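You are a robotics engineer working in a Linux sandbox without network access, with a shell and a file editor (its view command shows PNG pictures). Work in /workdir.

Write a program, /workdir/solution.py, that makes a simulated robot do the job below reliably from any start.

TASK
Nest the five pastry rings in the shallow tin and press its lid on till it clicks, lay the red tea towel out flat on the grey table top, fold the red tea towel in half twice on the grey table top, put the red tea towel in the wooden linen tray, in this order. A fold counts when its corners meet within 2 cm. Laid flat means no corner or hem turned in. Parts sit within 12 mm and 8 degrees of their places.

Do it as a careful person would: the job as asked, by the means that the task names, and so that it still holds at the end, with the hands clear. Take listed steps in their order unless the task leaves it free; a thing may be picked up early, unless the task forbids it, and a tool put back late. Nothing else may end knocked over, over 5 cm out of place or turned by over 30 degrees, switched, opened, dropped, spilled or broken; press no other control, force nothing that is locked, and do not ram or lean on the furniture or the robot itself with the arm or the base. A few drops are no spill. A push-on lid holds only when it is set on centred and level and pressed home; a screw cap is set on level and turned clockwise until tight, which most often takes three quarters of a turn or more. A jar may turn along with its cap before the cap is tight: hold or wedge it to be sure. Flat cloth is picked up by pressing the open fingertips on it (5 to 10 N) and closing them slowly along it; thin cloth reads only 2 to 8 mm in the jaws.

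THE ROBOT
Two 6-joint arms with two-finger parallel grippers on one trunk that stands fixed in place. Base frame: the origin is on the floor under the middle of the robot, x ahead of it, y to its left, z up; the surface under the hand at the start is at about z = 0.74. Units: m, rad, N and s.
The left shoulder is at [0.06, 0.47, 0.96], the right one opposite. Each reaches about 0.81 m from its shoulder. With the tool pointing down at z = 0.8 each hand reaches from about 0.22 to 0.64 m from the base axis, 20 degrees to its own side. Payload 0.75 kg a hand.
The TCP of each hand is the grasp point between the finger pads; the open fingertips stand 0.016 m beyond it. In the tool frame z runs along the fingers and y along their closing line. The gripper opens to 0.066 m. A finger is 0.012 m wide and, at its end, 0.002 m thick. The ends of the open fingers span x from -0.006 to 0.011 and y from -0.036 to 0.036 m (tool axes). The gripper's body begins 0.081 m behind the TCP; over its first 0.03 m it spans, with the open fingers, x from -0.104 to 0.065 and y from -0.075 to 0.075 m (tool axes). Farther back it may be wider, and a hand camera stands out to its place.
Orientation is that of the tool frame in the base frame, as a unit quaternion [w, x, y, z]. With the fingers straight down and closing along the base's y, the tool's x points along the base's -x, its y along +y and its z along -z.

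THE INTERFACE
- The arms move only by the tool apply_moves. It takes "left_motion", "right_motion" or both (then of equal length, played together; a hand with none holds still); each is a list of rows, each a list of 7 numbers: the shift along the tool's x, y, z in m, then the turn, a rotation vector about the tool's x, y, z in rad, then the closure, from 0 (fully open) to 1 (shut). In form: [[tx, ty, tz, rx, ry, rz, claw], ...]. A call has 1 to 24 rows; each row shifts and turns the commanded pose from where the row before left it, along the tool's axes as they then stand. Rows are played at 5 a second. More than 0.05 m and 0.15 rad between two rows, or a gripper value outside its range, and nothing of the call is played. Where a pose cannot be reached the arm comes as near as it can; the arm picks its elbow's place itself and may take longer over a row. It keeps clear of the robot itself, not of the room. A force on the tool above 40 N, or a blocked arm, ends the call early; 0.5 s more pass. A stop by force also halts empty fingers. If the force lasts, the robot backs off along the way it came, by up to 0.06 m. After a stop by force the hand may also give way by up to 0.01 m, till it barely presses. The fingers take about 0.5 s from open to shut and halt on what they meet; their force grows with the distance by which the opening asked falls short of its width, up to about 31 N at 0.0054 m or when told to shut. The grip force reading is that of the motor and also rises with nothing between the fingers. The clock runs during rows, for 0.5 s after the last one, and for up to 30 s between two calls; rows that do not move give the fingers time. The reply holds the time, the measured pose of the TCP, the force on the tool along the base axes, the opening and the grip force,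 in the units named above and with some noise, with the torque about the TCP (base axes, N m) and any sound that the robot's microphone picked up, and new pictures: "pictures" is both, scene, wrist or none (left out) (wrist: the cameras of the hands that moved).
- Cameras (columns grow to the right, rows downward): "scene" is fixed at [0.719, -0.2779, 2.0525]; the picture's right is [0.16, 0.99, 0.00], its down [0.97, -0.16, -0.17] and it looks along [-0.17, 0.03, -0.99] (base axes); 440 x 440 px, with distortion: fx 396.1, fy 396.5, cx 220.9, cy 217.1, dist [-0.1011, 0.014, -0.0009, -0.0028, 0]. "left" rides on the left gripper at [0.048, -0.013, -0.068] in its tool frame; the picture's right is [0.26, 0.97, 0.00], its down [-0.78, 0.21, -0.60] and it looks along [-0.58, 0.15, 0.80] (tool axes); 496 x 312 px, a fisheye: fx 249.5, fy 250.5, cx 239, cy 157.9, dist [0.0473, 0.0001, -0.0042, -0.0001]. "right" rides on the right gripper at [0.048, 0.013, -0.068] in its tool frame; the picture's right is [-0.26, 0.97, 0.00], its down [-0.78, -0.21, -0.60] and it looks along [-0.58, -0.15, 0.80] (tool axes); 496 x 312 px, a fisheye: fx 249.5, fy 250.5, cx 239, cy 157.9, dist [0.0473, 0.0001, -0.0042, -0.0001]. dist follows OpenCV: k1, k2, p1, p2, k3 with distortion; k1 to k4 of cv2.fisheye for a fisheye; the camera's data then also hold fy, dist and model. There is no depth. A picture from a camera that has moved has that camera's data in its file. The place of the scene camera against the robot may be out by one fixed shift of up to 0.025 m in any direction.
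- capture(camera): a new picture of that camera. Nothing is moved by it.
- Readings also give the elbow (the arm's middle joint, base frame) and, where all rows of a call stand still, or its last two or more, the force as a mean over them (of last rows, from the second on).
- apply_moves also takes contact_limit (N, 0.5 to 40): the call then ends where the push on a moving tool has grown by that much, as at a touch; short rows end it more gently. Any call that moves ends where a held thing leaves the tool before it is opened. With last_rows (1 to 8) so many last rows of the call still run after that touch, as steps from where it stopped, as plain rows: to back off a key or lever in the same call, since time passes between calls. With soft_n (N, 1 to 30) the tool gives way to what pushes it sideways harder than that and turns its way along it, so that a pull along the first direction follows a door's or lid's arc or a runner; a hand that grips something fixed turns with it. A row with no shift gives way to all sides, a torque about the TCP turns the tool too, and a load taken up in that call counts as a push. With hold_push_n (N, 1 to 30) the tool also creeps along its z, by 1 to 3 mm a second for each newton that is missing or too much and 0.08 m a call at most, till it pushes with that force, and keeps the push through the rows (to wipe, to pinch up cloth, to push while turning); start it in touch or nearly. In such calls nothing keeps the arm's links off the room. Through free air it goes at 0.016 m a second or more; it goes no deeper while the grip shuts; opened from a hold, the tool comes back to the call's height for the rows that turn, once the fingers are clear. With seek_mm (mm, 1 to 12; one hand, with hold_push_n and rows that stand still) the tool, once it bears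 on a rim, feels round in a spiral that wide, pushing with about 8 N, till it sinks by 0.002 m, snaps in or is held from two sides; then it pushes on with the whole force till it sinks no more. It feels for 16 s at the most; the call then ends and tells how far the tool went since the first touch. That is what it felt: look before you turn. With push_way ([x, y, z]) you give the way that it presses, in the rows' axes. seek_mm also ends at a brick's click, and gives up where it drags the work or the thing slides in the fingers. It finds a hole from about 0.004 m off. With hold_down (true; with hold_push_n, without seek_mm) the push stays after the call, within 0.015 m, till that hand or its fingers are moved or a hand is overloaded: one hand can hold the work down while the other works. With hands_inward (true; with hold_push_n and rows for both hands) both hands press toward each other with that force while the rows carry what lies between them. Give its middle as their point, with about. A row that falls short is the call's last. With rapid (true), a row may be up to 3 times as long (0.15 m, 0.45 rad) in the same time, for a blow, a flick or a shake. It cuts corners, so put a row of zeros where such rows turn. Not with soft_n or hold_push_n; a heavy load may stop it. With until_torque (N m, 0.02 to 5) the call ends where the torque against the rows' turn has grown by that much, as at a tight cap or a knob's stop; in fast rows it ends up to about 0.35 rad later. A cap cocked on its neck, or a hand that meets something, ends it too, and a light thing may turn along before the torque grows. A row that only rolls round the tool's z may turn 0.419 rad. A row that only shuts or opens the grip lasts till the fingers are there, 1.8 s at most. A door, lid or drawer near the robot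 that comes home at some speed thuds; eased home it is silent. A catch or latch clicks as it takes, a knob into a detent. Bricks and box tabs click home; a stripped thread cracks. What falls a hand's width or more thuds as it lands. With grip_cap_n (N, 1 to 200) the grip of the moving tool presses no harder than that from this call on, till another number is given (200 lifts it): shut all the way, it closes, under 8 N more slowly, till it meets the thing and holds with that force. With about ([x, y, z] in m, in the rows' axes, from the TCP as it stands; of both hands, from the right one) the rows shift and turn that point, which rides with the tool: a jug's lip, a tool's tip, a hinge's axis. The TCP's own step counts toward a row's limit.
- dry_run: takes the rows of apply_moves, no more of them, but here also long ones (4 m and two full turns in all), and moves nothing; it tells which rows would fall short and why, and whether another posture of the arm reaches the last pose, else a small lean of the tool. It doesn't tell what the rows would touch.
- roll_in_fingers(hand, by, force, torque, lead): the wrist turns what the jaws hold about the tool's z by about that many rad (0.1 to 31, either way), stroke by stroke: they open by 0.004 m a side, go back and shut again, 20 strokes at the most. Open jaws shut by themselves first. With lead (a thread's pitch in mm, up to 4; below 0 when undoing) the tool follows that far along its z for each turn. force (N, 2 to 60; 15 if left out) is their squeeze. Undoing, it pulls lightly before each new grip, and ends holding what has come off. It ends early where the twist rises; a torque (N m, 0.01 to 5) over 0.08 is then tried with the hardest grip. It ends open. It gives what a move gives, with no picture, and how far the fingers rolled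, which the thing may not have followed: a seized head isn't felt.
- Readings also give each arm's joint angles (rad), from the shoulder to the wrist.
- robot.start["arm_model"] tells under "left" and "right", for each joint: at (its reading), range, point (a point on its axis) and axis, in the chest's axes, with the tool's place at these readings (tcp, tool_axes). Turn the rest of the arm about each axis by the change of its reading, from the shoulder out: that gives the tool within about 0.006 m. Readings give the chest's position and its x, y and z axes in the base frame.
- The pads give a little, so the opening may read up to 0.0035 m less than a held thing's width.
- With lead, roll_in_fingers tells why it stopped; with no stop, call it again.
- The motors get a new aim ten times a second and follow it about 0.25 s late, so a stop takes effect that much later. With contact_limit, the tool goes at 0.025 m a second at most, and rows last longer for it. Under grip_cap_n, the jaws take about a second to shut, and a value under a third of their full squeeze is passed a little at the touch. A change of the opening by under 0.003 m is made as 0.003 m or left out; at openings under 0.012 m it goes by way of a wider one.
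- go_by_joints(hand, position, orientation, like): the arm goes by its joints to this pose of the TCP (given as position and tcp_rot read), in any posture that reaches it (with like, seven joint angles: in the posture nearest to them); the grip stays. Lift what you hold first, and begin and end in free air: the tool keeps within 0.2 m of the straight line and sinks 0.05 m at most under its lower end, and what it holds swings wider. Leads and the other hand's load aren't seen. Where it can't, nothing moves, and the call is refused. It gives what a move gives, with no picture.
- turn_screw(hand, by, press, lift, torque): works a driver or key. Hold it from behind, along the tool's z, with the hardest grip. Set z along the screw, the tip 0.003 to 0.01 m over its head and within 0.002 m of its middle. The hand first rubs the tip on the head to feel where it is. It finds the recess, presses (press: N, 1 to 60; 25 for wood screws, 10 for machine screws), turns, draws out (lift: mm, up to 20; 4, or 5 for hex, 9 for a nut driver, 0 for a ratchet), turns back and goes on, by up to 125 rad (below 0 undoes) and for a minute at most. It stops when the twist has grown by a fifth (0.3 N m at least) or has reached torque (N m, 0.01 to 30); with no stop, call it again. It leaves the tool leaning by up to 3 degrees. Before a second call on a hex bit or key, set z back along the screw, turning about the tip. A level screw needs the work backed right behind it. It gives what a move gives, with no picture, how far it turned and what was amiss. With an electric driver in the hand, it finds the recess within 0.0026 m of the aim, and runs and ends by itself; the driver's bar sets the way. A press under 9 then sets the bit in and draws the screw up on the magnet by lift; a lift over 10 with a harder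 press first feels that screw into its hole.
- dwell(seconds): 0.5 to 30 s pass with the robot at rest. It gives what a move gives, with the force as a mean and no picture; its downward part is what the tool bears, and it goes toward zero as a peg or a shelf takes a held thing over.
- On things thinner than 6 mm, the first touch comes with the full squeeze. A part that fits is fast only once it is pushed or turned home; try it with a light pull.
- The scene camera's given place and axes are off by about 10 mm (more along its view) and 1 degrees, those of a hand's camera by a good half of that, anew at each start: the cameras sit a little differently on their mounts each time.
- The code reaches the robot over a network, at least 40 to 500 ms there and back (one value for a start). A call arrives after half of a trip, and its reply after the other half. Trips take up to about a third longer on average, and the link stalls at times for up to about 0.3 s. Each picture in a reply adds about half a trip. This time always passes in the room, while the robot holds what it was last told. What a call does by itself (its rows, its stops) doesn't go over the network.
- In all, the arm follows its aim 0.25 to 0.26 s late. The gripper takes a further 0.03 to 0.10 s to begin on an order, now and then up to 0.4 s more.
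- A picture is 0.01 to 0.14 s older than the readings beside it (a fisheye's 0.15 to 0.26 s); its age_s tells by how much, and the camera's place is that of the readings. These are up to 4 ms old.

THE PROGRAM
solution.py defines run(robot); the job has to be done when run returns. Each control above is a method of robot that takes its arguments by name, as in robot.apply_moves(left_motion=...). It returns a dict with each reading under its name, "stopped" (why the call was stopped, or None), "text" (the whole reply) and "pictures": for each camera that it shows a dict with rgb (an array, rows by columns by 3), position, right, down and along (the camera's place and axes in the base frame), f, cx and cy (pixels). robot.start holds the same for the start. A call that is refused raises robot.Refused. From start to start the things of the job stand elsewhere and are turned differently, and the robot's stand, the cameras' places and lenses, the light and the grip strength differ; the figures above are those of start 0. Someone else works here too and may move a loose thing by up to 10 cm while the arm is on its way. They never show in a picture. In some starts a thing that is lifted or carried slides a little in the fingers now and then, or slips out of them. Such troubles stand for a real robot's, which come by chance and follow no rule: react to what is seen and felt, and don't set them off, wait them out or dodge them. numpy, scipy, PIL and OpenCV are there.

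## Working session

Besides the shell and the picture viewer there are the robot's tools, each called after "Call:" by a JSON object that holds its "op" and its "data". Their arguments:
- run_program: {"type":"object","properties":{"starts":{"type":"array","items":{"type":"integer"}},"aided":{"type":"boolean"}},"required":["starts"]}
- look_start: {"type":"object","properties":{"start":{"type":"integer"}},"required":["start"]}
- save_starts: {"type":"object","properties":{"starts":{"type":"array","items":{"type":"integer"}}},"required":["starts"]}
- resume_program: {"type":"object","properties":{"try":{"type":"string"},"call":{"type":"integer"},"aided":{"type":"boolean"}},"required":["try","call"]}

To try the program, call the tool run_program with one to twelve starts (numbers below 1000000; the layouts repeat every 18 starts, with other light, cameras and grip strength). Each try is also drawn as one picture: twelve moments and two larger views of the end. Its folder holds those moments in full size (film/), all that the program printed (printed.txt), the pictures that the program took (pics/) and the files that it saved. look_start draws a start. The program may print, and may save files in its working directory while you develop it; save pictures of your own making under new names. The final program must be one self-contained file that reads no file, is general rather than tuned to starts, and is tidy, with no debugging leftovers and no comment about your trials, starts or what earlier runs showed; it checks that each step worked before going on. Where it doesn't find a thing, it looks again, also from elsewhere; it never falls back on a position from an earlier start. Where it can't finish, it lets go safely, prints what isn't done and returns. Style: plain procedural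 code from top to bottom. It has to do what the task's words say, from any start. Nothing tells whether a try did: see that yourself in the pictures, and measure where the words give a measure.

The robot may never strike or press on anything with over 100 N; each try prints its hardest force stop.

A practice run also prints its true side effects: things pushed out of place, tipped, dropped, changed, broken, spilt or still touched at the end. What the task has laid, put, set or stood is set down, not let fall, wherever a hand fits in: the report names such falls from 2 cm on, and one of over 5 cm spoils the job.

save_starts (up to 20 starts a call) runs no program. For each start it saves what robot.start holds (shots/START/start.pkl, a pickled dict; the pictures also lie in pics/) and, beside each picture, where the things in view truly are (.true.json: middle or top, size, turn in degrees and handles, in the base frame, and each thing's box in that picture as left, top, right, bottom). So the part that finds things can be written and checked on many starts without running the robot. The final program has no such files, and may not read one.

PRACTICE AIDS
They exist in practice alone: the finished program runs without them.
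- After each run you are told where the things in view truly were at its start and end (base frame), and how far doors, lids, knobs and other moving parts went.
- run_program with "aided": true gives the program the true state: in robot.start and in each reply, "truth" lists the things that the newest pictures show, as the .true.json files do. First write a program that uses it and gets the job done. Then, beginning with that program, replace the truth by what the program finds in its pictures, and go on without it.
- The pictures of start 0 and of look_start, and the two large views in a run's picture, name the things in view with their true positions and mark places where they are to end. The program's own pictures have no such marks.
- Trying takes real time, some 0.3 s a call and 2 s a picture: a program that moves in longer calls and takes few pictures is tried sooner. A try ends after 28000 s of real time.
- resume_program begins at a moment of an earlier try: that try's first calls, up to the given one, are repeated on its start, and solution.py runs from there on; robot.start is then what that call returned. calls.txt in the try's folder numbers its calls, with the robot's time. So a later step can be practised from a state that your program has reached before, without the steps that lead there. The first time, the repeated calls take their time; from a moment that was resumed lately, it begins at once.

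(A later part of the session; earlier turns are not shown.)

```bash
cd /workdir && cat src/10_base.py src/20_motion.py
```

```text
"""Nest the pastry rings in the tin, press its lid on, then spread, fold and put away the tea towel."""
import cv2
import numpy as np
from scipy import ndimage, sparse
from scipy.linalg import block_diag
from scipy.optimize import least_squares, minimize
from scipy.sparse.csgraph import connected_components
from scipy.spatial import cKDTree
from scipy.spatial.transform import Rotation

HANDS = ('left', 'right')
SIDE = {'left': 1.0, 'right': -1.0}
UP = np.array([0.0, 0.0, 1.0])
JAW = 0.066                 # widest opening
TIP = 0.016                 # fingertips beyond the TCP
FINGER = [(0.016, -0.002, 0.009, 0.002), (-0.010, -0.008, 0.012, 0.011), (-0.035, -0.014, 0.016, 0.025),
          (-0.055, -0.020, 0.020, 0.050), (-0.068, -0.030, 0.005, 0.050)]   # sections: z, least x, most x, thickness
GRIPPER = np.array([[x, side * y, -0.081] for x, y in ((0.072, 0.04), (0.02, 0.078), (-0.045, 0.05)) for side in (-1, 1)])
TRUNK = np.array([0.162, 0.91])     # front and top of the platform that the arms stand on
UPPER_ARM = np.array([0.05955, 0.0, 0.3])
FOREARM = 0.3
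WRIST = 0.1998
JOINT_LOW = np.array([-2.9, -1.7, 0.25, -2.9, 0.25, -2.9])
JOINT_HIGH = np.array([2.9, 1.195, 3.0, 2.9, 2.15, 2.9])
MID_POSTURE = np.array([0.7, 0.4, 1.4, 0.0, 1.4, 0.7])

S = {}                      # what is known about the robot and the table right now


class Trouble(Exception):
    """A step could not be done."""


# ---------------------------------------------------------------- geometry

def unit(v):
    v = np.asarray(v, float)
    return v / np.maximum(np.linalg.norm(v, axis=-1, keepdims=True), 1e-12)


def norm(v):
    return np.linalg.norm(v, axis=-1)


def rot(v):
    return cv2.Rodrigues(np.asarray(v, float))[0]


def rotvec(R):
    return Rotation.from_matrix(R).as_rotvec()


def rot_z(a):
    c, s = np.cos(a), np.sin(a)
    return np.array([[c, -s, 0], [s, c, 0], [0, 0, 1.0]])


def rot_y(a):
    c, s = np.cos(a), np.sin(a)
    return np.array([[c, 0, s], [0, 1.0, 0], [-s, 0, c]])


def swing(a, b):
    """The smallest turn that takes direction a to direction b."""
    axis = np.cross(a, b)
    return rot(unit(axis) * np.arctan2(norm(axis), np.dot(a, b)))


def degrees_between(a, b):
    return np.degrees(np.arccos(np.clip(unit(a) @ unit(b), -1, 1)))


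def heading(v):
    return np.degrees(np.arctan2(v[1], v[0]))


def level(degrees):
    """The level direction with this heading."""
    return np.array([np.cos(np.radians(degrees)), np.sin(np.radians(degrees)), 0.0])


def at_height(p, z):
    return np.array([p[0], p[1], z])


def hand_axes(yaw=0.0, tilt=0.0, roll=0.0):
    """Fingers down and camera facing heading yaw; tilt swings the fingertips forward (degrees)."""
    return rot_z(np.radians(yaw)) @ rot_y(-np.radians(tilt)) @ rot([np.radians(roll), 0, 0]) @ np.diag([-1.0, 1.0, -1.0])


# ---------------------------------------------------------------- arm model

def shoulder(h):
    return np.array([0.06, 0.47 * SIDE[h], 0.96])


def forward(h, q):
    """Tool pose of the ideal arm at joint angles q."""
    s = -SIDE[h]
    upper = rot_z(s * q[0]) @ rot_y(q[1])
    fore = upper @ rot_y(q[2])
    R = fore @ rot_z(s * q[3]) @ rot_y(q[4]) @ rot_z(s * q[5])
    return shoulder(h) + upper @ UPPER_ARM + FOREARM * fore[:, 2] + WRIST * R[:, 2], R


def inverse(h, p, R):
    """Joint angles of the ideal arm, elbow up; the arm is stretched toward a pose that is too far."""
    s = -SIDE[h]
    w = p - WRIST * R[:, 2] - shoulder(h)
    turn = np.arctan2(w[1], w[0])
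    length, crook = norm(UPPER_ARM), np.arctan2(UPPER_ARM[0], UPPER_ARM[2])
    bend = np.arccos(np.clip((w @ w - length ** 2 - FOREARM ** 2) / (2 * length * FOREARM), -1, 1))
    lean = np.arctan2(np.hypot(w[0], w[1]), w[2]) - np.arctan2(FOREARM * np.sin(bend), length + FOREARM * np.cos(bend))
    M = (rot_z(turn) @ rot_y(lean + bend)).T @ R
    return np.array([s * turn, lean - crook, bend + crook, s * np.arctan2(M[1, 2], M[0, 2]),
                     np.arccos(np.clip(M[2, 2], -1, 1)), s * np.arctan2(M[2, 1], -M[2, 0])])


def true_tool(h, q, errors):
    """Tool pose at read joint angles q. errors: joint zeros, camera mount, arm base, joint gains (6 each)."""
    p, R = forward(h, q + errors[:6] + errors[18:24] * (q - MID_POSTURE))
    B = rot(errors[15:18])
    return shoulder(h) + errors[12:15] + B @ (p - shoulder(h)), B @ R


def true_camera(h, q, errors):
    p, R = true_tool(h, q, errors)
    place, axes = S['mount'][h]
    return p + R @ (place + errors[6:9]), R @ rot(errors[9:12]) @ axes


def joints_for(h, p, R):
    """The joint readings at which the tool truly has this pose."""
    e = S['errors'][h]
    B = rot(e[15:18])
    q = inverse(h, shoulder(h) + B.T @ (p - shoulder(h) - e[12:15]), B.T @ R)
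    return (q - e[:6] + e[18:24] * MID_POSTURE) / (1 + e[18:24])


def slack(h, p, R):
    """How far the joints stay from their ends (rad) and the gripper from the trunk (0.1 m); below 0 is out of reach."""
    q = joints_for(h, p, R)
    p, R = forward(h, q)
    body = p + GRIPPER @ R.T
    return min(np.min(q - JOINT_LOW), np.min(JOINT_HIGH - q), 10 * np.min(np.max(body[:, ::2] - TRUNK, axis=1)))


def read_pose(h):
    w, x, y, z = S['reading'][h + '_tcp_rot']
    return np.array(S['reading'][h + '_position'], float), Rotation.from_quat([x, y, z, w]).as_matrix()


def read_joints(h):
    return inverse(h, *read_pose(h))


def tool(h):
    """Where the tool truly is."""
    return true_tool(h, read_joints(h), S['errors'][h])


def gap(h):
    return S['reading'][h + '_finger_gap']


# ---------------------------------------------------------------- moving

def call(control, **arguments):
    reply = getattr(S['robot'], control)(**arguments)
    S['reading'] = {**S['reading'], **reply}
    S['heard'] += str(reply.get('heard') or '')
    return reply


def play(paths, claws=None, pictures=None, **options):
    """Send the hands through lists of commanded poses, one pose a row. Returns the last reply."""
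    count = len(next(iter(paths.values())))
    for first in range(0, count, 24):
        motions = {}
        for h, poses in paths.items():
            rows = []
            for k in range(first, min(first + 24, count)):
                (p0, R0), (p, R) = S['command'][h], poses[k]
                if claws and h in claws:
                    S['claw'][h] = float(np.clip(claws[h][k], 0, 1))
                rows.append([float(v) for v in (*(R0.T @ (p - p0)), *rotvec(R0.T @ R), S['claw'][h])])
                S['command'][h] = (p, R)
            motions[h + '_motion'] = rows
        if pictures and first + 24 >= count:
            options['pictures'] = pictures
        reply = call('apply_moves', **motions, **options)
        if reply['stopped'] or 'out of reach' in reply['text']:
            print('a move fell short:', reply['stopped'] or [reply[k] for k in reply if 'out of reach' in k])
            for h in paths:
                S['command'][h] = read_pose(h)
                S['adrift'].add(h)
            break
    return reply


def between(a, b, t):
    return a[0] + t * (b[0] - a[0]), a[1] @ rot(t * rotvec(a[1].T @ b[1]))


def eased(courses, speed, spin=0.6):
    """Rows along routes of commanded poses, with a soft start and end so that the arm does not overshoot."""
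    cost = np.max([[max(norm(b[0] - a[0]) / speed, norm(rotvec(a[1].T @ b[1])) / spin, 1e-6)
                    for a, b in zip(route, route[1:])] for route in courses.values()], axis=0)
    marks = np.r_[0, np.cumsum(cost)] / 0.2
    for count in range(1, 400):
        k = np.arange(count)
        pace = np.minimum(1.0, np.minimum((k + 1) / 2.5, ((count - k) / 4.0) ** 1.5))
        if pace.sum() >= marks[-1]:
            break
    places = np.interp(np.cumsum(pace) / pace.sum() * marks[-1], marks, np.arange(len(marks)))
    index = np.minimum(places.astype(int), len(cost) - 1)
    return {h: [between(route[i], route[i + 1], t - i) for i, t in zip(index, places)] for h, route in courses.items()}


def friction_lead(h, q, ways):
    """How far the command must lie beyond q for the joints to get there, moving these ways (-1 to 1)."""
    load = 1.0 + 2.6 * np.sin(q[1]) + 1.0 * np.sin(q[1] + q[2])
    rising = np.array([-0.006, -0.008 * load, -0.008, -0.006, -0.007, -0.006])
    sinking = np.array([0.006, 0.007, 0.012, 0.006, 0.007, 0.006])
    share = (np.clip(ways, -1, 1) + 1) / 2
    learned = S['lead'][h]
    return (1 - share) * (rising + learned[0]) + share * (sinking + learned[1])


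def travel(ways, speed=0.22, claws=None, rest=0, **options):
    """Take the hands through lists of true poses (of equal length)."""
    courses, ends = {}, {}
    for h, poses in ways.items():
        before, last = read_joints(h), tool(h)
        courses[h] = [S['command'][h]]
        for pose in poses:
            q = joints_for(h, *pose)
            share = min(1.0, 0.03 / max(norm(pose[0] - last[0]), 0.2 * norm(rotvec(last[1].T @ pose[1])), 1e-6))
            near = before if share == 1.0 else joints_for(h, *between(pose, last, share))
            way = np.clip((q - near) / 0.0012, -1, 1)
            courses[h].append(forward(h, q + friction_lead(h, q, way)))
            before, last = q, pose
        ends[h] = (q, way)
    paths = {h: path + path[-1:] * rest for h, path in eased(courses, speed).items()}
    count = len(next(iter(paths.values())))
    reply = play(paths, {h: [c] * count for h, c in (claws or {}).items()}, **options)
    S['last aim'] = ends
    return reply


def move(h, p, R, claw=None, **options):
    return travel({h: [(np.asarray(p, float), R)]}, claws=None if claw is None else {h: claw}, **options)


def learn_friction(h):
    """Take what the last move through free air left over into the lead of later ones."""
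    q, way = S['last aim'][h]
    miss = np.clip(q - read_joints(h), -0.012, 0.012) * (np.abs(way) > 0.9)
    S['lead'][h] += np.array([np.where(way < 0, 0.7, 0.3), np.where(way > 0, 0.7, 0.3)]) * miss
    S['lead'][h] = np.clip(S['lead'][h], -0.025, 0.025)


def settle_both(poses, within=0.0015, tries=2, **options):
    """Move one or both hands through free air, then take up what the joints' friction has left over."""
    for _ in range(tries):
        reply = travel({h: [pose] for h, pose in poses.items()}, **{'speed': 0.1, **options})
        for h in poses:
            learn_friction(h)
        if all(norm(tool(h)[0] - p) < within for h, (p, R) in poses.items()):
            break
    return reply


def settle(h, p, R, within=0.0008, tries=3, **options):
    return settle_both({h: (p, R)}, within, tries, **options)


def resync(h):
    """Bring the robot's aim and ours together again after a move that fell short."""
    p, R = read_pose(h)
    x, y, z, w = Rotation.from_matrix(R).as_quat()
    try:
        call('go_by_joints', hand=h, position=p.tolist(), orientation=[w, x, y, z])
    except S['robot'].Refused:
        pass
    S['command'][h] = (p, R)
    S['adrift'].discard(h)


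def raised(pose, height):
    return at_height(pose[0], max(pose[0][2], height)), pose[1]


def routes(starts, goals):
    """Poses from start to goal for each hand, straight in the joints so that none passes its end, and without a dip."""
    ends = {h: (joints_for(h, *starts[h]), joints_for(h, *goals[h])) for h in goals}
    steps = np.linspace(0, 1, int(max(np.abs(b - a).max() for a, b in ends.values()) / 0.15) + 2)[1:]
    return {h: [raised(true_tool(h, a + t * (b - a), S['errors'][h]), min(starts[h][0][2], goals[h][0][2])) for t in steps]
            for h, (a, b) in ends.items()}


def fly_both(goals, height, claw=None, **options):
    """One or both hands go up to a safe height, across, and down to their goals."""
    for h in S['adrift'] & set(goals):
        resync(h)
    starts = {h: raised(tool(h), height) for h in goals}
    across = routes(starts, {h: raised(goal, height) for h, goal in goals.items()})
    up = int(any(starts[h][0][2] > tool(h)[0][2] + 0.003 for h in goals))
    down = int(any(p[2] < height for p, _ in goals.values()))
    return travel({h: [starts[h]] * up + across[h] + [goals[h]] * down for h in goals},
                  claws=None if claw is None else {h: claw for h in goals}, **options)


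def fly(h, goal, height, claw=None, **options):
    return fly_both({h: goal}, height, claw, **options)


def handiest(h, choices, hindrance=None):
    """Of choices (cost, pose, more places to be reached with its axes), the pose that suits the arm best."""
    best = (np.inf, None)
    for cost, (p, R), places in sorted(choices, key=lambda choice: choice[0]):
        if cost >= best[0]:
            break
        room = min(slack(h, place, R) for place in (p, *places))
        cost += 15 * max(0.0, 0.14 - room) + 50 * max(0.0, 0.04 - room)
        if cost < best[0] and room > 0:
            best = min(best, (cost + (hindrance(p, R) if hindrance else 0), (p, R)), key=lambda choice: choice[0])
    if best[1] is None:
        raise Trouble('a place is out of reach')
    return best[1]


def claw_for(width):
    return 1 - min(width, JAW) / JAW


def jaws(widths, rows=3, **options):
    """Open or shut the fingers gradually while the hands stay."""
    claws = {h: list(np.linspace(S['claw'][h], claw_for(w), rows + 1)[1:]) + [claw_for(w)] for h, w in widths.items()}
    return play({h: [S['command'][h]] * (rows + 1) for h in widths}, claws, **options)


def begin(robot):
    S.update(robot=robot, reading=dict(robot.start), adrift=set(), heard='', held=None, things={})
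    S['command'] = {h: read_pose(h) for h in HANDS}
    S['claw'] = {h: claw_for(gap(h)) for h in HANDS}
    S['errors'] = {h: np.zeros(24) for h in HANDS}
    S['lead'] = {h: np.zeros((2, 6)) for h in HANDS}
```

```bash
cd /workdir && cat exp/n3.py exp/e74.py exp/dev.py exp/e43.py
```

```text
mm = lambda v: (np.asarray(v) * 1000).round().astype(int).tolist()
_pairs = pairs
def pairs(tag):
    c = _pairs(tag)
    return c if c is None else c[S.get('perm', [0, 1, 2, 3])]
def first_fold(corners, lean=(25, 45), height=0.027):
    depth = grip_corners({h: (corners[k], -45 * SIDE[h], 0) for k, h in enumerate(HANDS)}, {'left': -90, 'right': 90}, 'grip 1'); pairs('scraped 1'); mark('scraped 1')
    S['facing'] = {'left': -135, 'right': 135}; lean = dict(zip(HANDS, lean))
    y, half = S['lane'], norm((tips('left') - tips('right'))[:2]) / 2 + 0.002
    carry([(0.25, y, TABLE + 0.13, 0), (0.215, y, TABLE + 0.265, 0), (0.215, y, TABLE + 0.205, 0)], half, speed=0.15, rest=2)
    snap('drawn in', *HANDS); c = pairs('drawn in'); mark('drawn in'); print('half', half, depth)
    across = unit(at_height(c[3] - c[2], 0)); ahead = heading(across) - 90; u = level(ahead); middle = at_height((c[2] + c[3]) / 2, 0)
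    ways = {}
    for h in HANDS:
        start = tips(h); ways[h] = []; end = middle + SIDE[h] * half * across - (depth[h] * 0.707 - 0.003) * u
        for t, z in ((0.25, 0.19), (0.5, 0.155), (0.72, 0.11), (0.86, 0.07), (0.94, 0.05), (1.0, height)):
            p = at_height(start + t * (end - start), TABLE + z); yaw = ahead + S['facing'][h] + 90 * SIDE[h] * t
            R = rot(np.radians(lean[h] * t) * np.cross(level(ahead - 135 * SIDE[h]), UP))
            choices = [(tilt / 20, posed(p, R @ hand_axes(yaw, tilt)), []) for tilt in range(0, 50, 5)]
            ways[h].append(handiest(h, choices))
        print(h, 'slack', [round(float(slack(h, *pose)), 2) for pose in ways[h]], 'z', ways[h][-1][1][:, 2])
    travel({h: w[:5] for h, w in ways.items()}, speed=0.12, rest=1); snap('hover 1', *HANDS); pairs('hover 1'); mark('hover 1')
    settle_both({h: w[5] for h, w in ways.items()}, speed=0.06, rest=1); snap('over 1', *HANDS)
    c = pairs('over'); held = {h: tips(h) for h in HANDS}; mark('over 1')
    local = lambda v: mm([v @ u, v @ across, v[2]])
    print('tips from corners', local(held['left'] - c[3]), local(held['right'] - c[2]))
    work_jaws(HANDS, [0.03] * 4)
    out = {h: level(ahead + 55 * SIDE[h]) for h in HANDS}
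    travel({h: [(tool(h)[0] + 0.025 * out[h] + 0.014 * UP, tool(h)[1]), (tool(h)[0] + 0.03 * out[h] + 0.07 * UP, tool(h)[1])] for h in HANDS}, speed=0.08)
    c = pairs('released 1'); print('released', local(c[0] - c[3]), local(c[1] - c[2]))
    comb({h: (held[h] - depth[h] * level(ahead - 135 * SIDE[h]), ahead - 135 * SIDE[h]) for h in HANDS}, {h: 0.012 for h in HANDS})
    c = pairs('FOLD1'); mark('fold 1')
    print('RESULT A-D', local(c[0] - c[3]), 'B-C', local(c[1] - c[2]), 'from tips', local(c[0] - held['left']), local(c[1] - held['right']), 'AB', mm(norm(c[0] - c[1])))
    see_corners({'left': (at_height(c[3], CLOTH_TOP), -135, -30), 'right': (at_height(c[2], CLOTH_TOP), 135, 0)}, 'fold 1'); pairs('fold 1')
    return c
def turn_on_table(middle, goal, turn, radius, halfway=105, bump=(0.01, -0.02)):
    ways = {h: [] for h in HANDS}
    for t in np.linspace(0, 1, 13):
        share = min(1.0, 1.2 * t)
        place = middle + t ** 2 * (goal - middle) + np.sin(np.pi * share) ** 0.7 * np.array([*bump, 0])
        across = halfway + (share - 0.5) * turn
        for h in HANDS:
            point = at_height(place, CLOTH_TOP) + SIDE[h] * (radius + min(0.002, 0.01 * t)) * level(across)
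            ways[h].append(reaching(h, point, across - 100 + 20 * SIDE[h]))
    print('turn slack', [min(round(float(slack(h, *p)), 2) for p in w) for h, w in ways.items()])
    fly_both({h: (way[0][0] + 0.04 * UP, way[0][1]) for h, way in ways.items()}, 0.81, claw=1)
    aims = bear_down({h: way[0] for h, way in ways.items()}, 5)
    travel({h: [(p + aims[h] - way[0][0], R) for p, R in way[1:]] for h, way in ways.items()}, speed=0.08)
    travel({h: [(tool(h)[0] + 0.04 * UP, tool(h)[1])] for h in HANDS})
def turn_half(c):
    ahead = heading(c[3] - c[2]) - 90
    middle = at_height((c[2] + c[3]) / 2 - 0.12 * level(ahead), CLOTH_TOP)
    goal = np.array([0.39, min(S['lane'] + 0.06, -0.1), CLOTH_TOP])
    turn_on_table(middle, goal, -80 - ahead, 0.105, 105, (max(0.01, 0.41 - middle[0]), -0.02))
    S['perm'] = [1, 0, 3, 2]
    c = pairs('turned'); mark('turned')
    return c
def run(robot):
    prepare(robot); S['limit'] = 400; S['pics'] = []
    try:
        skip_rings(); rest_hand('left'); clear_lane()
        corners = spread_towel(); mark('flat')
        second_fold(*first_fold(corners))
        print('DONE')
    except Exception:
        print('Error', traceback.format_exc()[-500:])
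    save(); savelog()


# ---- development harness
import pickle, time, os
np.set_printoptions(precision=4, suppress=True, linewidth=200)
LOG = []
_call = call
def call(control, **arguments):
    if S['reading']['clock'] > S.get('limit', 1e9): raise RuntimeError('time limit')
    S.setdefault('heard', '')
    reply = _call(control, **arguments)
    if reply.get('heard'): print('HEARD', reply['heard'])
    if control != 'capture':
        S['n'] = S.get('n', 0) + 1
    LOG.append(dict(control=control, n=S.get('n', 0), r={k: v for k, v in reply.items() if k != 'text'}, cmd=dict(S['command']), claw=dict(S['claw']), tag=S.get('tag', '')))
    return reply
def save(name='state'):
    pickle.dump({k: v for k, v in S.items() if k != 'robot'}, open(name + '.pkl', 'wb'))
    print('saved', name, 'at call', S.get('n'), 'clock', S['reading']['clock'])
def savelog():
    pickle.dump(LOG, open('log.pkl', 'wb'))
def restore(robot, path):
    S.update(pickle.load(open(path, 'rb')))
    S['robot'] = robot
    S['reading'] = {**S['reading'], **robot.start}
def show(h, p=None, tag=''):
    P, R = tool(h)
    r = S['reading']
    print(tag, h, r['clock'], 'at', P, '' if p is None else 'err %s' % np.round((P - p) * 1000, 1), 'F', r[h + '_contact_force'], 'gap', gap(h), r[h + '_grip_force'])
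def truth():
    r = call('capture', camera='scene')
    return {t['name']: t for t in r['truth']}
def start_number():
    return int(os.getcwd().split('start')[-1].split('_')[0])
def quick(robot):
    begin(robot)
    path = '/workdir/cal/%d.pkl' % start_number()
    if os.path.exists(path):
        S.update(pickle.load(open(path, 'rb')))
        return False
    S['views'] = survey()
    pickle.dump({k: S[k] for k in ('errors', 'mount', 'fingers', 'views')}, open(path, 'wb'))
    return True
def towel_truth(tag=''):
    t = truth().get('red tea towel')
    if t is None:
        print(tag, 'towel not in view'); return None
    c = np.array(t['own_corners'])
    print(tag, 'towel', c.round(3).tolist(), 'open', t['lies_open'], 'top', t['top_z'], 'sides', norm(c - np.roll(c, -1, 0)).round(3), {k: v for k, v in t.items() if k not in ('own_corners', 'corners', 'name', 'box', 'lies_open', 'top_z', 'centre')})
    return c
import builtins, sys
def print(*a, **k):
    if os.path.basename(os.path.dirname(os.getcwd())) == 'runs':
        with open('out.txt', 'a') as f: builtins.print('[%s]' % S.get('reading', {}).get('clock', 0), *a, file=f)
    else:
        builtins.print(*a, **k)
def rejoin(robot, folder):
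    restore(robot, '/workdir/runs/%s/state.pkl' % folder)
    log = pickle.load(open('/workdir/runs/%s/log.pkl' % folder, 'rb'))
    entry = [l for l in log if l['control'] != 'capture' and l['r'].get('clock', 0) <= robot.start['clock'] + 0.01][-1]
    S['command'], S['claw'], S['adrift'] = dict(entry['cmd']), dict(entry['claw']), set()
    S['reading'] = {**S['reading'], **entry['r'], **robot.start}
    print('rejoined at', entry['r']['clock'], robot.start['clock'])
def tname(n): return {'tin':'shallow tin','lid':'deep tin lid'}.get(n,n+' pastry ring')
def trace(what, name, pose, score, views, *more):
    T = {t['name']: t for t in S['reading'].get('truth', [])}.get(tname(name))
    print(what, name, 'score %.2f' % score, 'foot', (pose[0] * 1000).round(1), 'tilt %.1f' % degrees_between(pose[1], UP), '' if T is None else 'true %s %s' % (((middle_of(name, pose) - T['centre']) * 1000).round(), T['tilt']), *more)
    S.setdefault('trace', []).append(dict(what=what, name=name, pose=pose, score=score, clock=S['reading']['clock'], others=others_than(name), held=S['held'], views=[{k: v[k] for k in v if k not in ('tint', 'shade', 'free', 'with held', *RINGS)} for v in views]))
def save(name='state'):
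    slim = lambda v: {k: v[k] for k in v if k not in ('tint', 'shade', 'free', 'with held', *RINGS)}
    pickle.dump({k: ([slim(x) for x in v] if k in ('views', 'pics', 'over') else v) for k, v in S.items() if k != 'robot'}, open(name + '.pkl', 'wb'))
    print('saved', name, 'at call', S.get('n'), 'clock', S['reading']['clock'])
def keep_chart(plan, corners=()):
    views = S.get('charted'); views = views if isinstance(views, list) else [views]
    P = plan['points']; best = np.zeros(P.shape[:2]); im = np.zeros(P.shape[:2] + (3,), np.uint8)
    for v in views:
        uv = project(v, P); d = v['place'] - P; w = ((sample(v['free'], uv) > 0.99) + 1e-3) * d[..., 2] / norm(d) ** 3
        m = w > best; im[m] = sample(v['rgb'], uv)[m]; best = np.maximum(best, w)
    im = im[:, :, ::-1].copy(); c = (plan['cloth'] > 0.55).astype(np.uint8)
    im[(c - cv2.erode(c, disc(1))) > 0] = (0, 255, 0)
    for tip, way, sc in corners:
        for an in (way - 45, way + 45):
            cv2.line(im, *[tuple((((q[:2] - P[0, 0, :2]) / plan['step'])[::-1]).round().astype(int).tolist()) for q in (tip, tip + 0.05 * level(an))], (255, 255, 0), 1)
    im = np.ascontiguousarray(im[::-1, ::-1])
    cv2.putText(im, '%d ' % S['reading']['clock'] + ' '.join('%.2f' % c[2] for c in corners), (3, 14), 0, 0.45, (0, 255, 255), 1)
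    S.setdefault('charts', []).append(im)
def prepare(robot):
    quick(robot)
    S['grey'] = {h: table_tint([v for v in S['views'] if v['hand'] == h]) for h in HANDS}
    for v in S['views']: develop(v)
def towel_truth(tag=''):
    if 'truth' not in S['robot'].start: return None
    t = truth().get('red tea towel')
    if t is None:
        print(tag, 'towel not in view'); return None
    c = np.array(t['own_corners'])
    print(tag, 'towel', c.round(3).tolist(), 'open', t['lies_open'], 'top', t['top_z'])
    return c
def skip_rings():
    S['board'] = find_slab(BOARD, S['views'], (0.1, -0.1), (0.7, 0.5))
    import json, glob
    for f in glob.glob('/workdir/shots/%d/pics/*.true.json' % (start_number() % 18)) + glob.glob('/workdir/shots/%d/pics/*.true.json' % (start_number() % 18 + 18)):
        for t in json.load(open(f))['things']:
            if t['name'] == 'shallow tin': S['things']['tin'] = (np.array(t['centre']), UP)
def save(name='state'):
    slim = lambda v: {k: v[k] for k in v if k not in ('tint', 'shade', 'free', 'with held', *RINGS)}
    pickle.dump({k: ([slim(x) for x in v] if k in ('views', 'pics', 'over') else v) for k, v in S.items() if k not in ('robot', 'charted')}, open(name + '.pkl', 'wb'))
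    print('saved', name, 'at call', S.get('n'), 'clock', S['reading']['clock'])
def pairs(tag):
    if 'truth' not in S['robot'].start: return None
    t = truth().get('red tea towel')
    if t is None: print(tag, 'not seen'); return
    c = np.array(t['own_corners']); mm = lambda v: (v * 1000).round().astype(int).tolist()
    print(tag, 'A-D', mm(c[0] - c[3]), 'B-C', mm(c[1] - c[2]), 'C', mm(c[2]), 'D', mm(c[3]), 'top', t['top_z'], 'open', t['lies_open'], 'spread', round(1000 * max(norm(a - b) for a in c for b in c)))
    S.setdefault('pairs', []).append((tag, S['reading']['clock'], c, {h: tips(h) for h in HANDS}))
    return c
def mark(name):
    print('MARK', name, S['reading']['clock'])
import traceback
mm = lambda v: (np.asarray(v) * 1000).round().astype(int).tolist()
def keep(tag, views):
    for v in views: S.setdefault('pics', []).append(dict(v, clock=S['reading']['clock'], tag=tag))
def snap(tag, *hands): keep(tag, [look(h) for h in hands])
def stack(tag):
    c = pairs(tag)
    if c is not None: print('STACK', tag, 'A,B,C from D', mm(c - c[3])[:3], 'spread', round(1000 * max(norm(a - b) for a in c for b in c)), 'xy', round(1000 * max(norm((a - b)[:2]) for a in c for b in c)))
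    return c
def seen(found): return {h: (f[0].round(4).tolist(), round(f[1]), round(float(f[2]), 2)) for h, f in found.items()}
def save(name='state'):
    slim = lambda v: {k: v[k] for k in v if k not in ('tint', 'shade', 'free', 'with held', *RINGS)}
    pickle.dump({k: ([slim(x) for x in v] if k in ('views', 'pics', 'over') else v) for k, v in S.items() if k not in ('robot', 'charted', 'close up')}, open(name + '.pkl', 'wb'))
    print('saved', name, 'at call', S.get('n'), 'clock', S['reading']['clock'])
import traceback
def prepare(robot):
    quick(robot)
    S['grey'] = {h: table_tint([v for v in S['views'] if v['hand'] == h]) for h in HANDS}
    for v in S['views']: develop(v)
def run(robot):
    prepare(robot); S['limit'] = 400
    try:
        fly('right', (np.array([0.3, -0.35, 1.0]), hand_axes(20)), 1.0, claw=0)
        take_stock(S['views'])
        locate('tin')
        seat_tin()
        nest_rings()
        close_tin()
        print('DONE')
    except Exception:
        print(traceback.format_exc())
    save(); savelog()
```

```bash
cd /workdir && cat src/30_camera.py src/45_table.py && cat exp/e75.py
```

```text
# ---------------------------------------------------------------- hand cameras

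def camera_axes(picture):
    return Rotation.from_matrix(np.array([picture['right'], picture['down'], picture['along']], float).T).as_matrix()


def bearings(view, uv):
    """Directions, in the camera's axes, of pixels of a fisheye picture."""
    k = view['dist']
    x, y = (uv[..., 0] - view['cx']) / view['f'], (uv[..., 1] - view['cy']) / view['fy']
    r = np.maximum(np.hypot(x, y), 1e-9)
    angle = r
    for _ in range(5):
        a = angle * angle
        angle = r / (1 + a * (k[0] + a * (k[1] + a * (k[2] + a * k[3]))))
    return np.stack([np.sin(angle) * x / r, np.sin(angle) * y / r, np.cos(angle)], -1)


def project(view, points):
    """Pixels of points given in the base frame."""
    k = view['dist']
    c = (points - view['place']) @ view['axes']
    r = np.maximum(np.hypot(c[..., 0], c[..., 1]), 1e-9)
    angle = np.minimum(np.arctan2(r, c[..., 2]), 1.6)
    a = angle * angle
    scale = angle * (1 + a * (k[0] + a * (k[1] + a * (k[2] + a * k[3])))) / r
    return np.stack([view['f'] * scale * c[..., 0] + view['cx'], view['fy'] * scale * c[..., 1] + view['cy']], -1)


def on_plane(view, uv, z):
    """Where the rays of these pixels meet the level plane at height z."""
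    d = bearings(view, np.asarray(uv, float)) @ view['axes'].T
    return view['place'] + d * ((z - view['place'][2]) / np.minimum(d[..., 2], -1e-3))[..., None]


def sample(image, uv, outside=0):
    """Values of an image at pixels, interpolated."""
    flat = np.asarray(uv, np.float32).reshape(-1, 2)
    padded = np.resize(flat, ((len(flat) + 511) // 512, 512, 2))
    values = cv2.remap(image, padded, None, cv2.INTER_LINEAR, borderValue=(outside,) * 3)
    return values.reshape(-1, *image.shape[2:])[:len(flat)].reshape(uv.shape[:-1] + image.shape[2:])


def place_view(view):
    """Put a picture where its camera truly was."""
    h = view['hand']
    place, axes = S['mount'][h]
    R = camera_axes(view) @ axes.T
    view['q'] = inverse(h, view['position'] - R @ place, R)
    view['place'], view['axes'] = true_camera(h, view['q'], S['errors'][h])
    view['tool'] = true_tool(h, view['q'], S['errors'][h])
    return view


def raw_view(h, reply):
    if h not in reply.get('pictures', {}):
        reply = call('capture', camera=h)
    return dict(reply['pictures'][h], hand=h, read=read_pose(h), gap=gap(h))


def tint(rgb):
    """Red and blue of each pixel against its green, as logarithms."""
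    rgb = cv2.GaussianBlur(rgb.astype(np.float32), (0, 0), 0.7) + 6
    return np.log(rgb[..., [0, 2]] / rgb[..., 1:2])


def table_tint(views):
    """The tint of the grey table top: the commonest one near neutral."""
    tints = np.concatenate([tint(v['rgb'])[::4, ::4][v['rgb'][::4, ::4, 1] > 60] for v in views])
    middle = np.array([0.05, -0.05])
    for radius in (0.2, 0.15, 0.1, 0.07, 0.05, 0.05, 0.04, 0.04):
        middle = np.median(tints[norm(tints - middle) < radius], axis=0)
    return middle.astype(np.float32)


def disc(radius):
    return cv2.getStructuringElement(cv2.MORPH_ELLIPSE, (2 * radius + 1,) * 2)


def plane(low, high, z, step):
    """A grid of points on a level plane; rows run along x."""
    x, y = np.meshgrid(np.arange(low[0], high[0], step), np.arange(low[1], high[1], step), indexing='ij')
    return np.stack([x, y, np.full_like(x, z)], -1)


def finger_points(width, side, sections=FINGER):
    """Points on one finger, in the tool's axes, with the jaws this wide open."""
    return np.array([[x, side * (width / 2 + y), z] for z, back, front, thick in sections
                     for x in np.linspace(back, front, 3) for y in np.linspace(0, thick, 3)])


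def cover(view, points, free):
    """Mark the pixels behind a convex body as not free."""
    cv2.fillConvexPoly(free, cv2.convexHull(np.round(project(view, points)).astype(np.int32)), 0)


def develop(view):
    """Add to a placed picture its tints, its shades and the pixels that the fingers leave free."""
    free = np.ones(view['rgb'].shape[:2], np.float32)
    for side in (-1, 1):
        cover(view, view['tool'][0] + finger_points(view['gap'], side) @ view['tool'][1].T, free)
    rows, columns = np.indices(free.shape)
    free[np.hypot(columns - view['cx'], rows - view['cy']) > 1.1 * view['f']] = 0
    view['free'] = cv2.erode(free, disc(2), borderValue=0)
    view['tint'] = tint(view['rgb']) - S['grey'][view['hand']]
    view['shade'] = np.log(cv2.GaussianBlur(view['rgb'].astype(np.float32), (0, 0), 0.8) + 25)
    return view


def look(h, reply=None):
    return develop(place_view(raw_view(h, reply or {})))


# ---------------------------------------------------------------- seeing the board, the tray and the tub

TABLE = 0.740
BOARD = np.array([0.270, 0.190, 0.012])
TRAY = np.array([0.340, 0.260, 0.035])
TUB_TOP = 0.805
CORNERS = np.array([[1, 1], [1, -1], [-1, -1], [-1, 1]]) / 2


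def mosaic(views, points, layer, share=50):
    """What the pictures show at these points: of those that see a point, the value at this percentile."""
    stack = []
    for view in views:
        uv = project(view, points)
        seen = (sample(view['free'], uv) > 0.99) & (norm(points - view['place']) < 0.55)
        stack.append(np.where(seen, sample(layer(view), uv), np.inf))
    stack = np.sort(stack, axis=0)
    count = np.isfinite(stack).sum(0)
    values = np.take_along_axis(stack, (np.maximum(count - 1, 0) * share // 100)[None], 0)[0]
    return np.where(count > 0, values, 0).astype(np.float32)


def woodiness(view):
    red, blue = view['tint'][..., 0], view['tint'][..., 1]
    return np.clip(np.minimum(red / 0.15, -blue / 0.22), 0, 1) * np.clip((-blue - 0.6 * red) / 0.08, 0, 1)


def blueness(view):
    return np.clip(np.minimum(-view['tint'][..., 0], view['tint'][..., 1]) / 0.1, 0, 1)


def inside(slab, points):
    """How far points lie within the edges of a rectangle (middle, heading, size)."""
    middle, yaw, size = slab
    return np.min(size[:2] / 2 - np.abs(((points - middle) @ rot_z(np.radians(yaw)))[..., :2]), axis=-1)


def slab_corners(slab):
    middle, yaw, size = slab
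    return middle + np.c_[CORNERS * size[:2], np.zeros(4)] @ rot_z(np.radians(yaw)).T


def find_slab(size, views, low, high):
    """The wooden rectangle of this size within these bounds, or None."""
    step = 0.003
    points = plane(low, high, TABLE + size[2], step)
    wood = mosaic(views, points, woodiness)
    patch = plane((-0.24, -0.24), (0.241, 0.241), 0, step)
    best = (0.0, None)
    for yaw in np.arange(-90, 90, 1.5):
        depth = inside((np.zeros(3), yaw, size), patch)
        within, without = (np.clip(1 - np.abs(depth - d) / 0.008, 0, 1) for d in (0.008, -0.008))
        answer = cv2.filter2D(wood, -1, (within / within.sum() - without / without.sum()).astype(np.float32),
                              borderType=cv2.BORDER_CONSTANT)
        if answer.max() > best[0]:
            best = (answer.max(), (points[np.unravel_index(answer.argmax(), answer.shape)], yaw, size))
    return best[1] if best[0] > 0.5 else None


def find_tub(views):
    """The ground that the blue tub covers, as points that the left hand has to keep clear of."""
    top, foot = (plane((0.3, 0.2), (0.8, 0.6), z, 0.004) for z in (TUB_TOP - 0.003, TABLE + 0.01))
    blue = np.minimum(mosaic(views, top, blueness, 20), mosaic(views, foot, blueness, 20)) > 0.5
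    covered = cv2.dilate(cv2.morphologyEx(blue.astype(np.uint8), cv2.MORPH_OPEN, disc(6)), disc(1))
    return cKDTree(top[covered > 0, :2])
def frame_offset(c, ahead):
    see = look_from({'right': overhead_pose('right', at_height(c[2], CLOTH_TOP) + 0.02 * level(ahead + 135), 0.19, 0)})['right']
    keep('before', [see])
    m = match_print(see, at_height(c[2], c[2][2]), ahead + 135, c[2][2], [(0, 0), (0, 0.5), (0.5, 0), (0.5, 0.5)], 0.012)
    print('offset', round(float(m[0]), 3), mm(m[1] - c[2]), m[2], m[3])
    return at_height(m[1] - c[2], 0)
def tip_pose(point, yaw, lean=0, toward=0):
    R = rot(np.radians(lean) * np.cross(level(toward), UP))
    return handiest('right', [(abs(t) / 20, posed(point, R @ hand_axes(yaw, t)), []) for t in range(-30, 35, 5)])
def stroke(points, yaw, force, lean=0, toward=0):
    h = 'right'; way = [tip_pose(p, yaw, lean, toward) for p in points]
    fly(h, (way[0][0] + 0.04 * UP, way[0][1]), 0.81, claw=1)
    settle(h, way[0][0] + 0.018 * UP, way[0][1], within=0.001)
    aim = bear_down({h: way[0]}, force)[h] - way[0][0]
    print('pressed at', mm(tips(h) - points[0]), S['reading']['right_contact_force']); stack('pressed')
    for pose, p in zip(way[1:], points[1:]):
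        travel({h: [(pose[0] + aim, pose[1])]}, speed=0.03)
        miss = at_height(p - tips(h), 0)
        if norm(miss) > 0.002:
            aim = aim + miss; travel({h: [(pose[0] + aim, pose[1])]}, speed=0.03)
        print('slid to', mm(tips(h) - p), S['reading']['right_contact_force']); stack('slid'); snap('slid', h)
    travel({h: [(tool(h)[0] + 0.05 * UP, tool(h)[1])]}, speed=0.06); stack('lifted')
def run(robot):
    n = start_number(); rejoin(robot, '118_start%d' % n); S['limit'] = robot.start['clock'] + 120; S['pics'] = []; S['pairs'] = []; S['lead'] = {h: np.zeros((2, 6)) for h in HANDS}
    try:
        ahead = {41: 15, 42: 20, 46: 13}[n]; u, v = level(ahead), level(ahead - 90)
        rest_hand('left'); c = stack('start'); c = c + frame_offset(c, ahead)
        U, V = c @ u, c @ v
        print('U', mm(U - U[3]), 'V', mm(V - V[3]))
        at = lambda a, b: at_height(a * u + b * v, CLOTH_TOP)
        low = max(U[0], U[3]); grip = max(min(U[1], U[2]) - 0.007, low + 0.004); side = min(V[1], V[2]) - 0.012
        dv = (V[0] + V[3] - V[1] - V[2]) / 2
        stroke([at(grip, side), at(grip, side + dv), at(low + 0.003, side + dv)], ahead + 90, 3)
        c = stack('after slide'); c = c + frame_offset(c, ahead); U, V = c @ u, c @ v
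        print('U', mm(U - U[3]), 'V', mm(V - V[3]))
        side = min(V[1], V[2]) - 0.010
        stroke([at(U.max() + 0.012, side) - 0.003 * UP, at(max(U[0], U[3]) + 0.002, side) - 0.003 * UP], ahead + 90, 2, 20, ahead)
        c = stack('after push'); U, V = c @ u, c @ v
        print('U', mm(U - U[3]), 'V', mm(V - V[3]))
        keep('end', table_views([(c[3][0] - 0.06, c[3][1] + 0.1, 0)], 0.3))
    except Exception:
        print('Error', traceback.format_exc()[-500:])
    save(); savelog()
```

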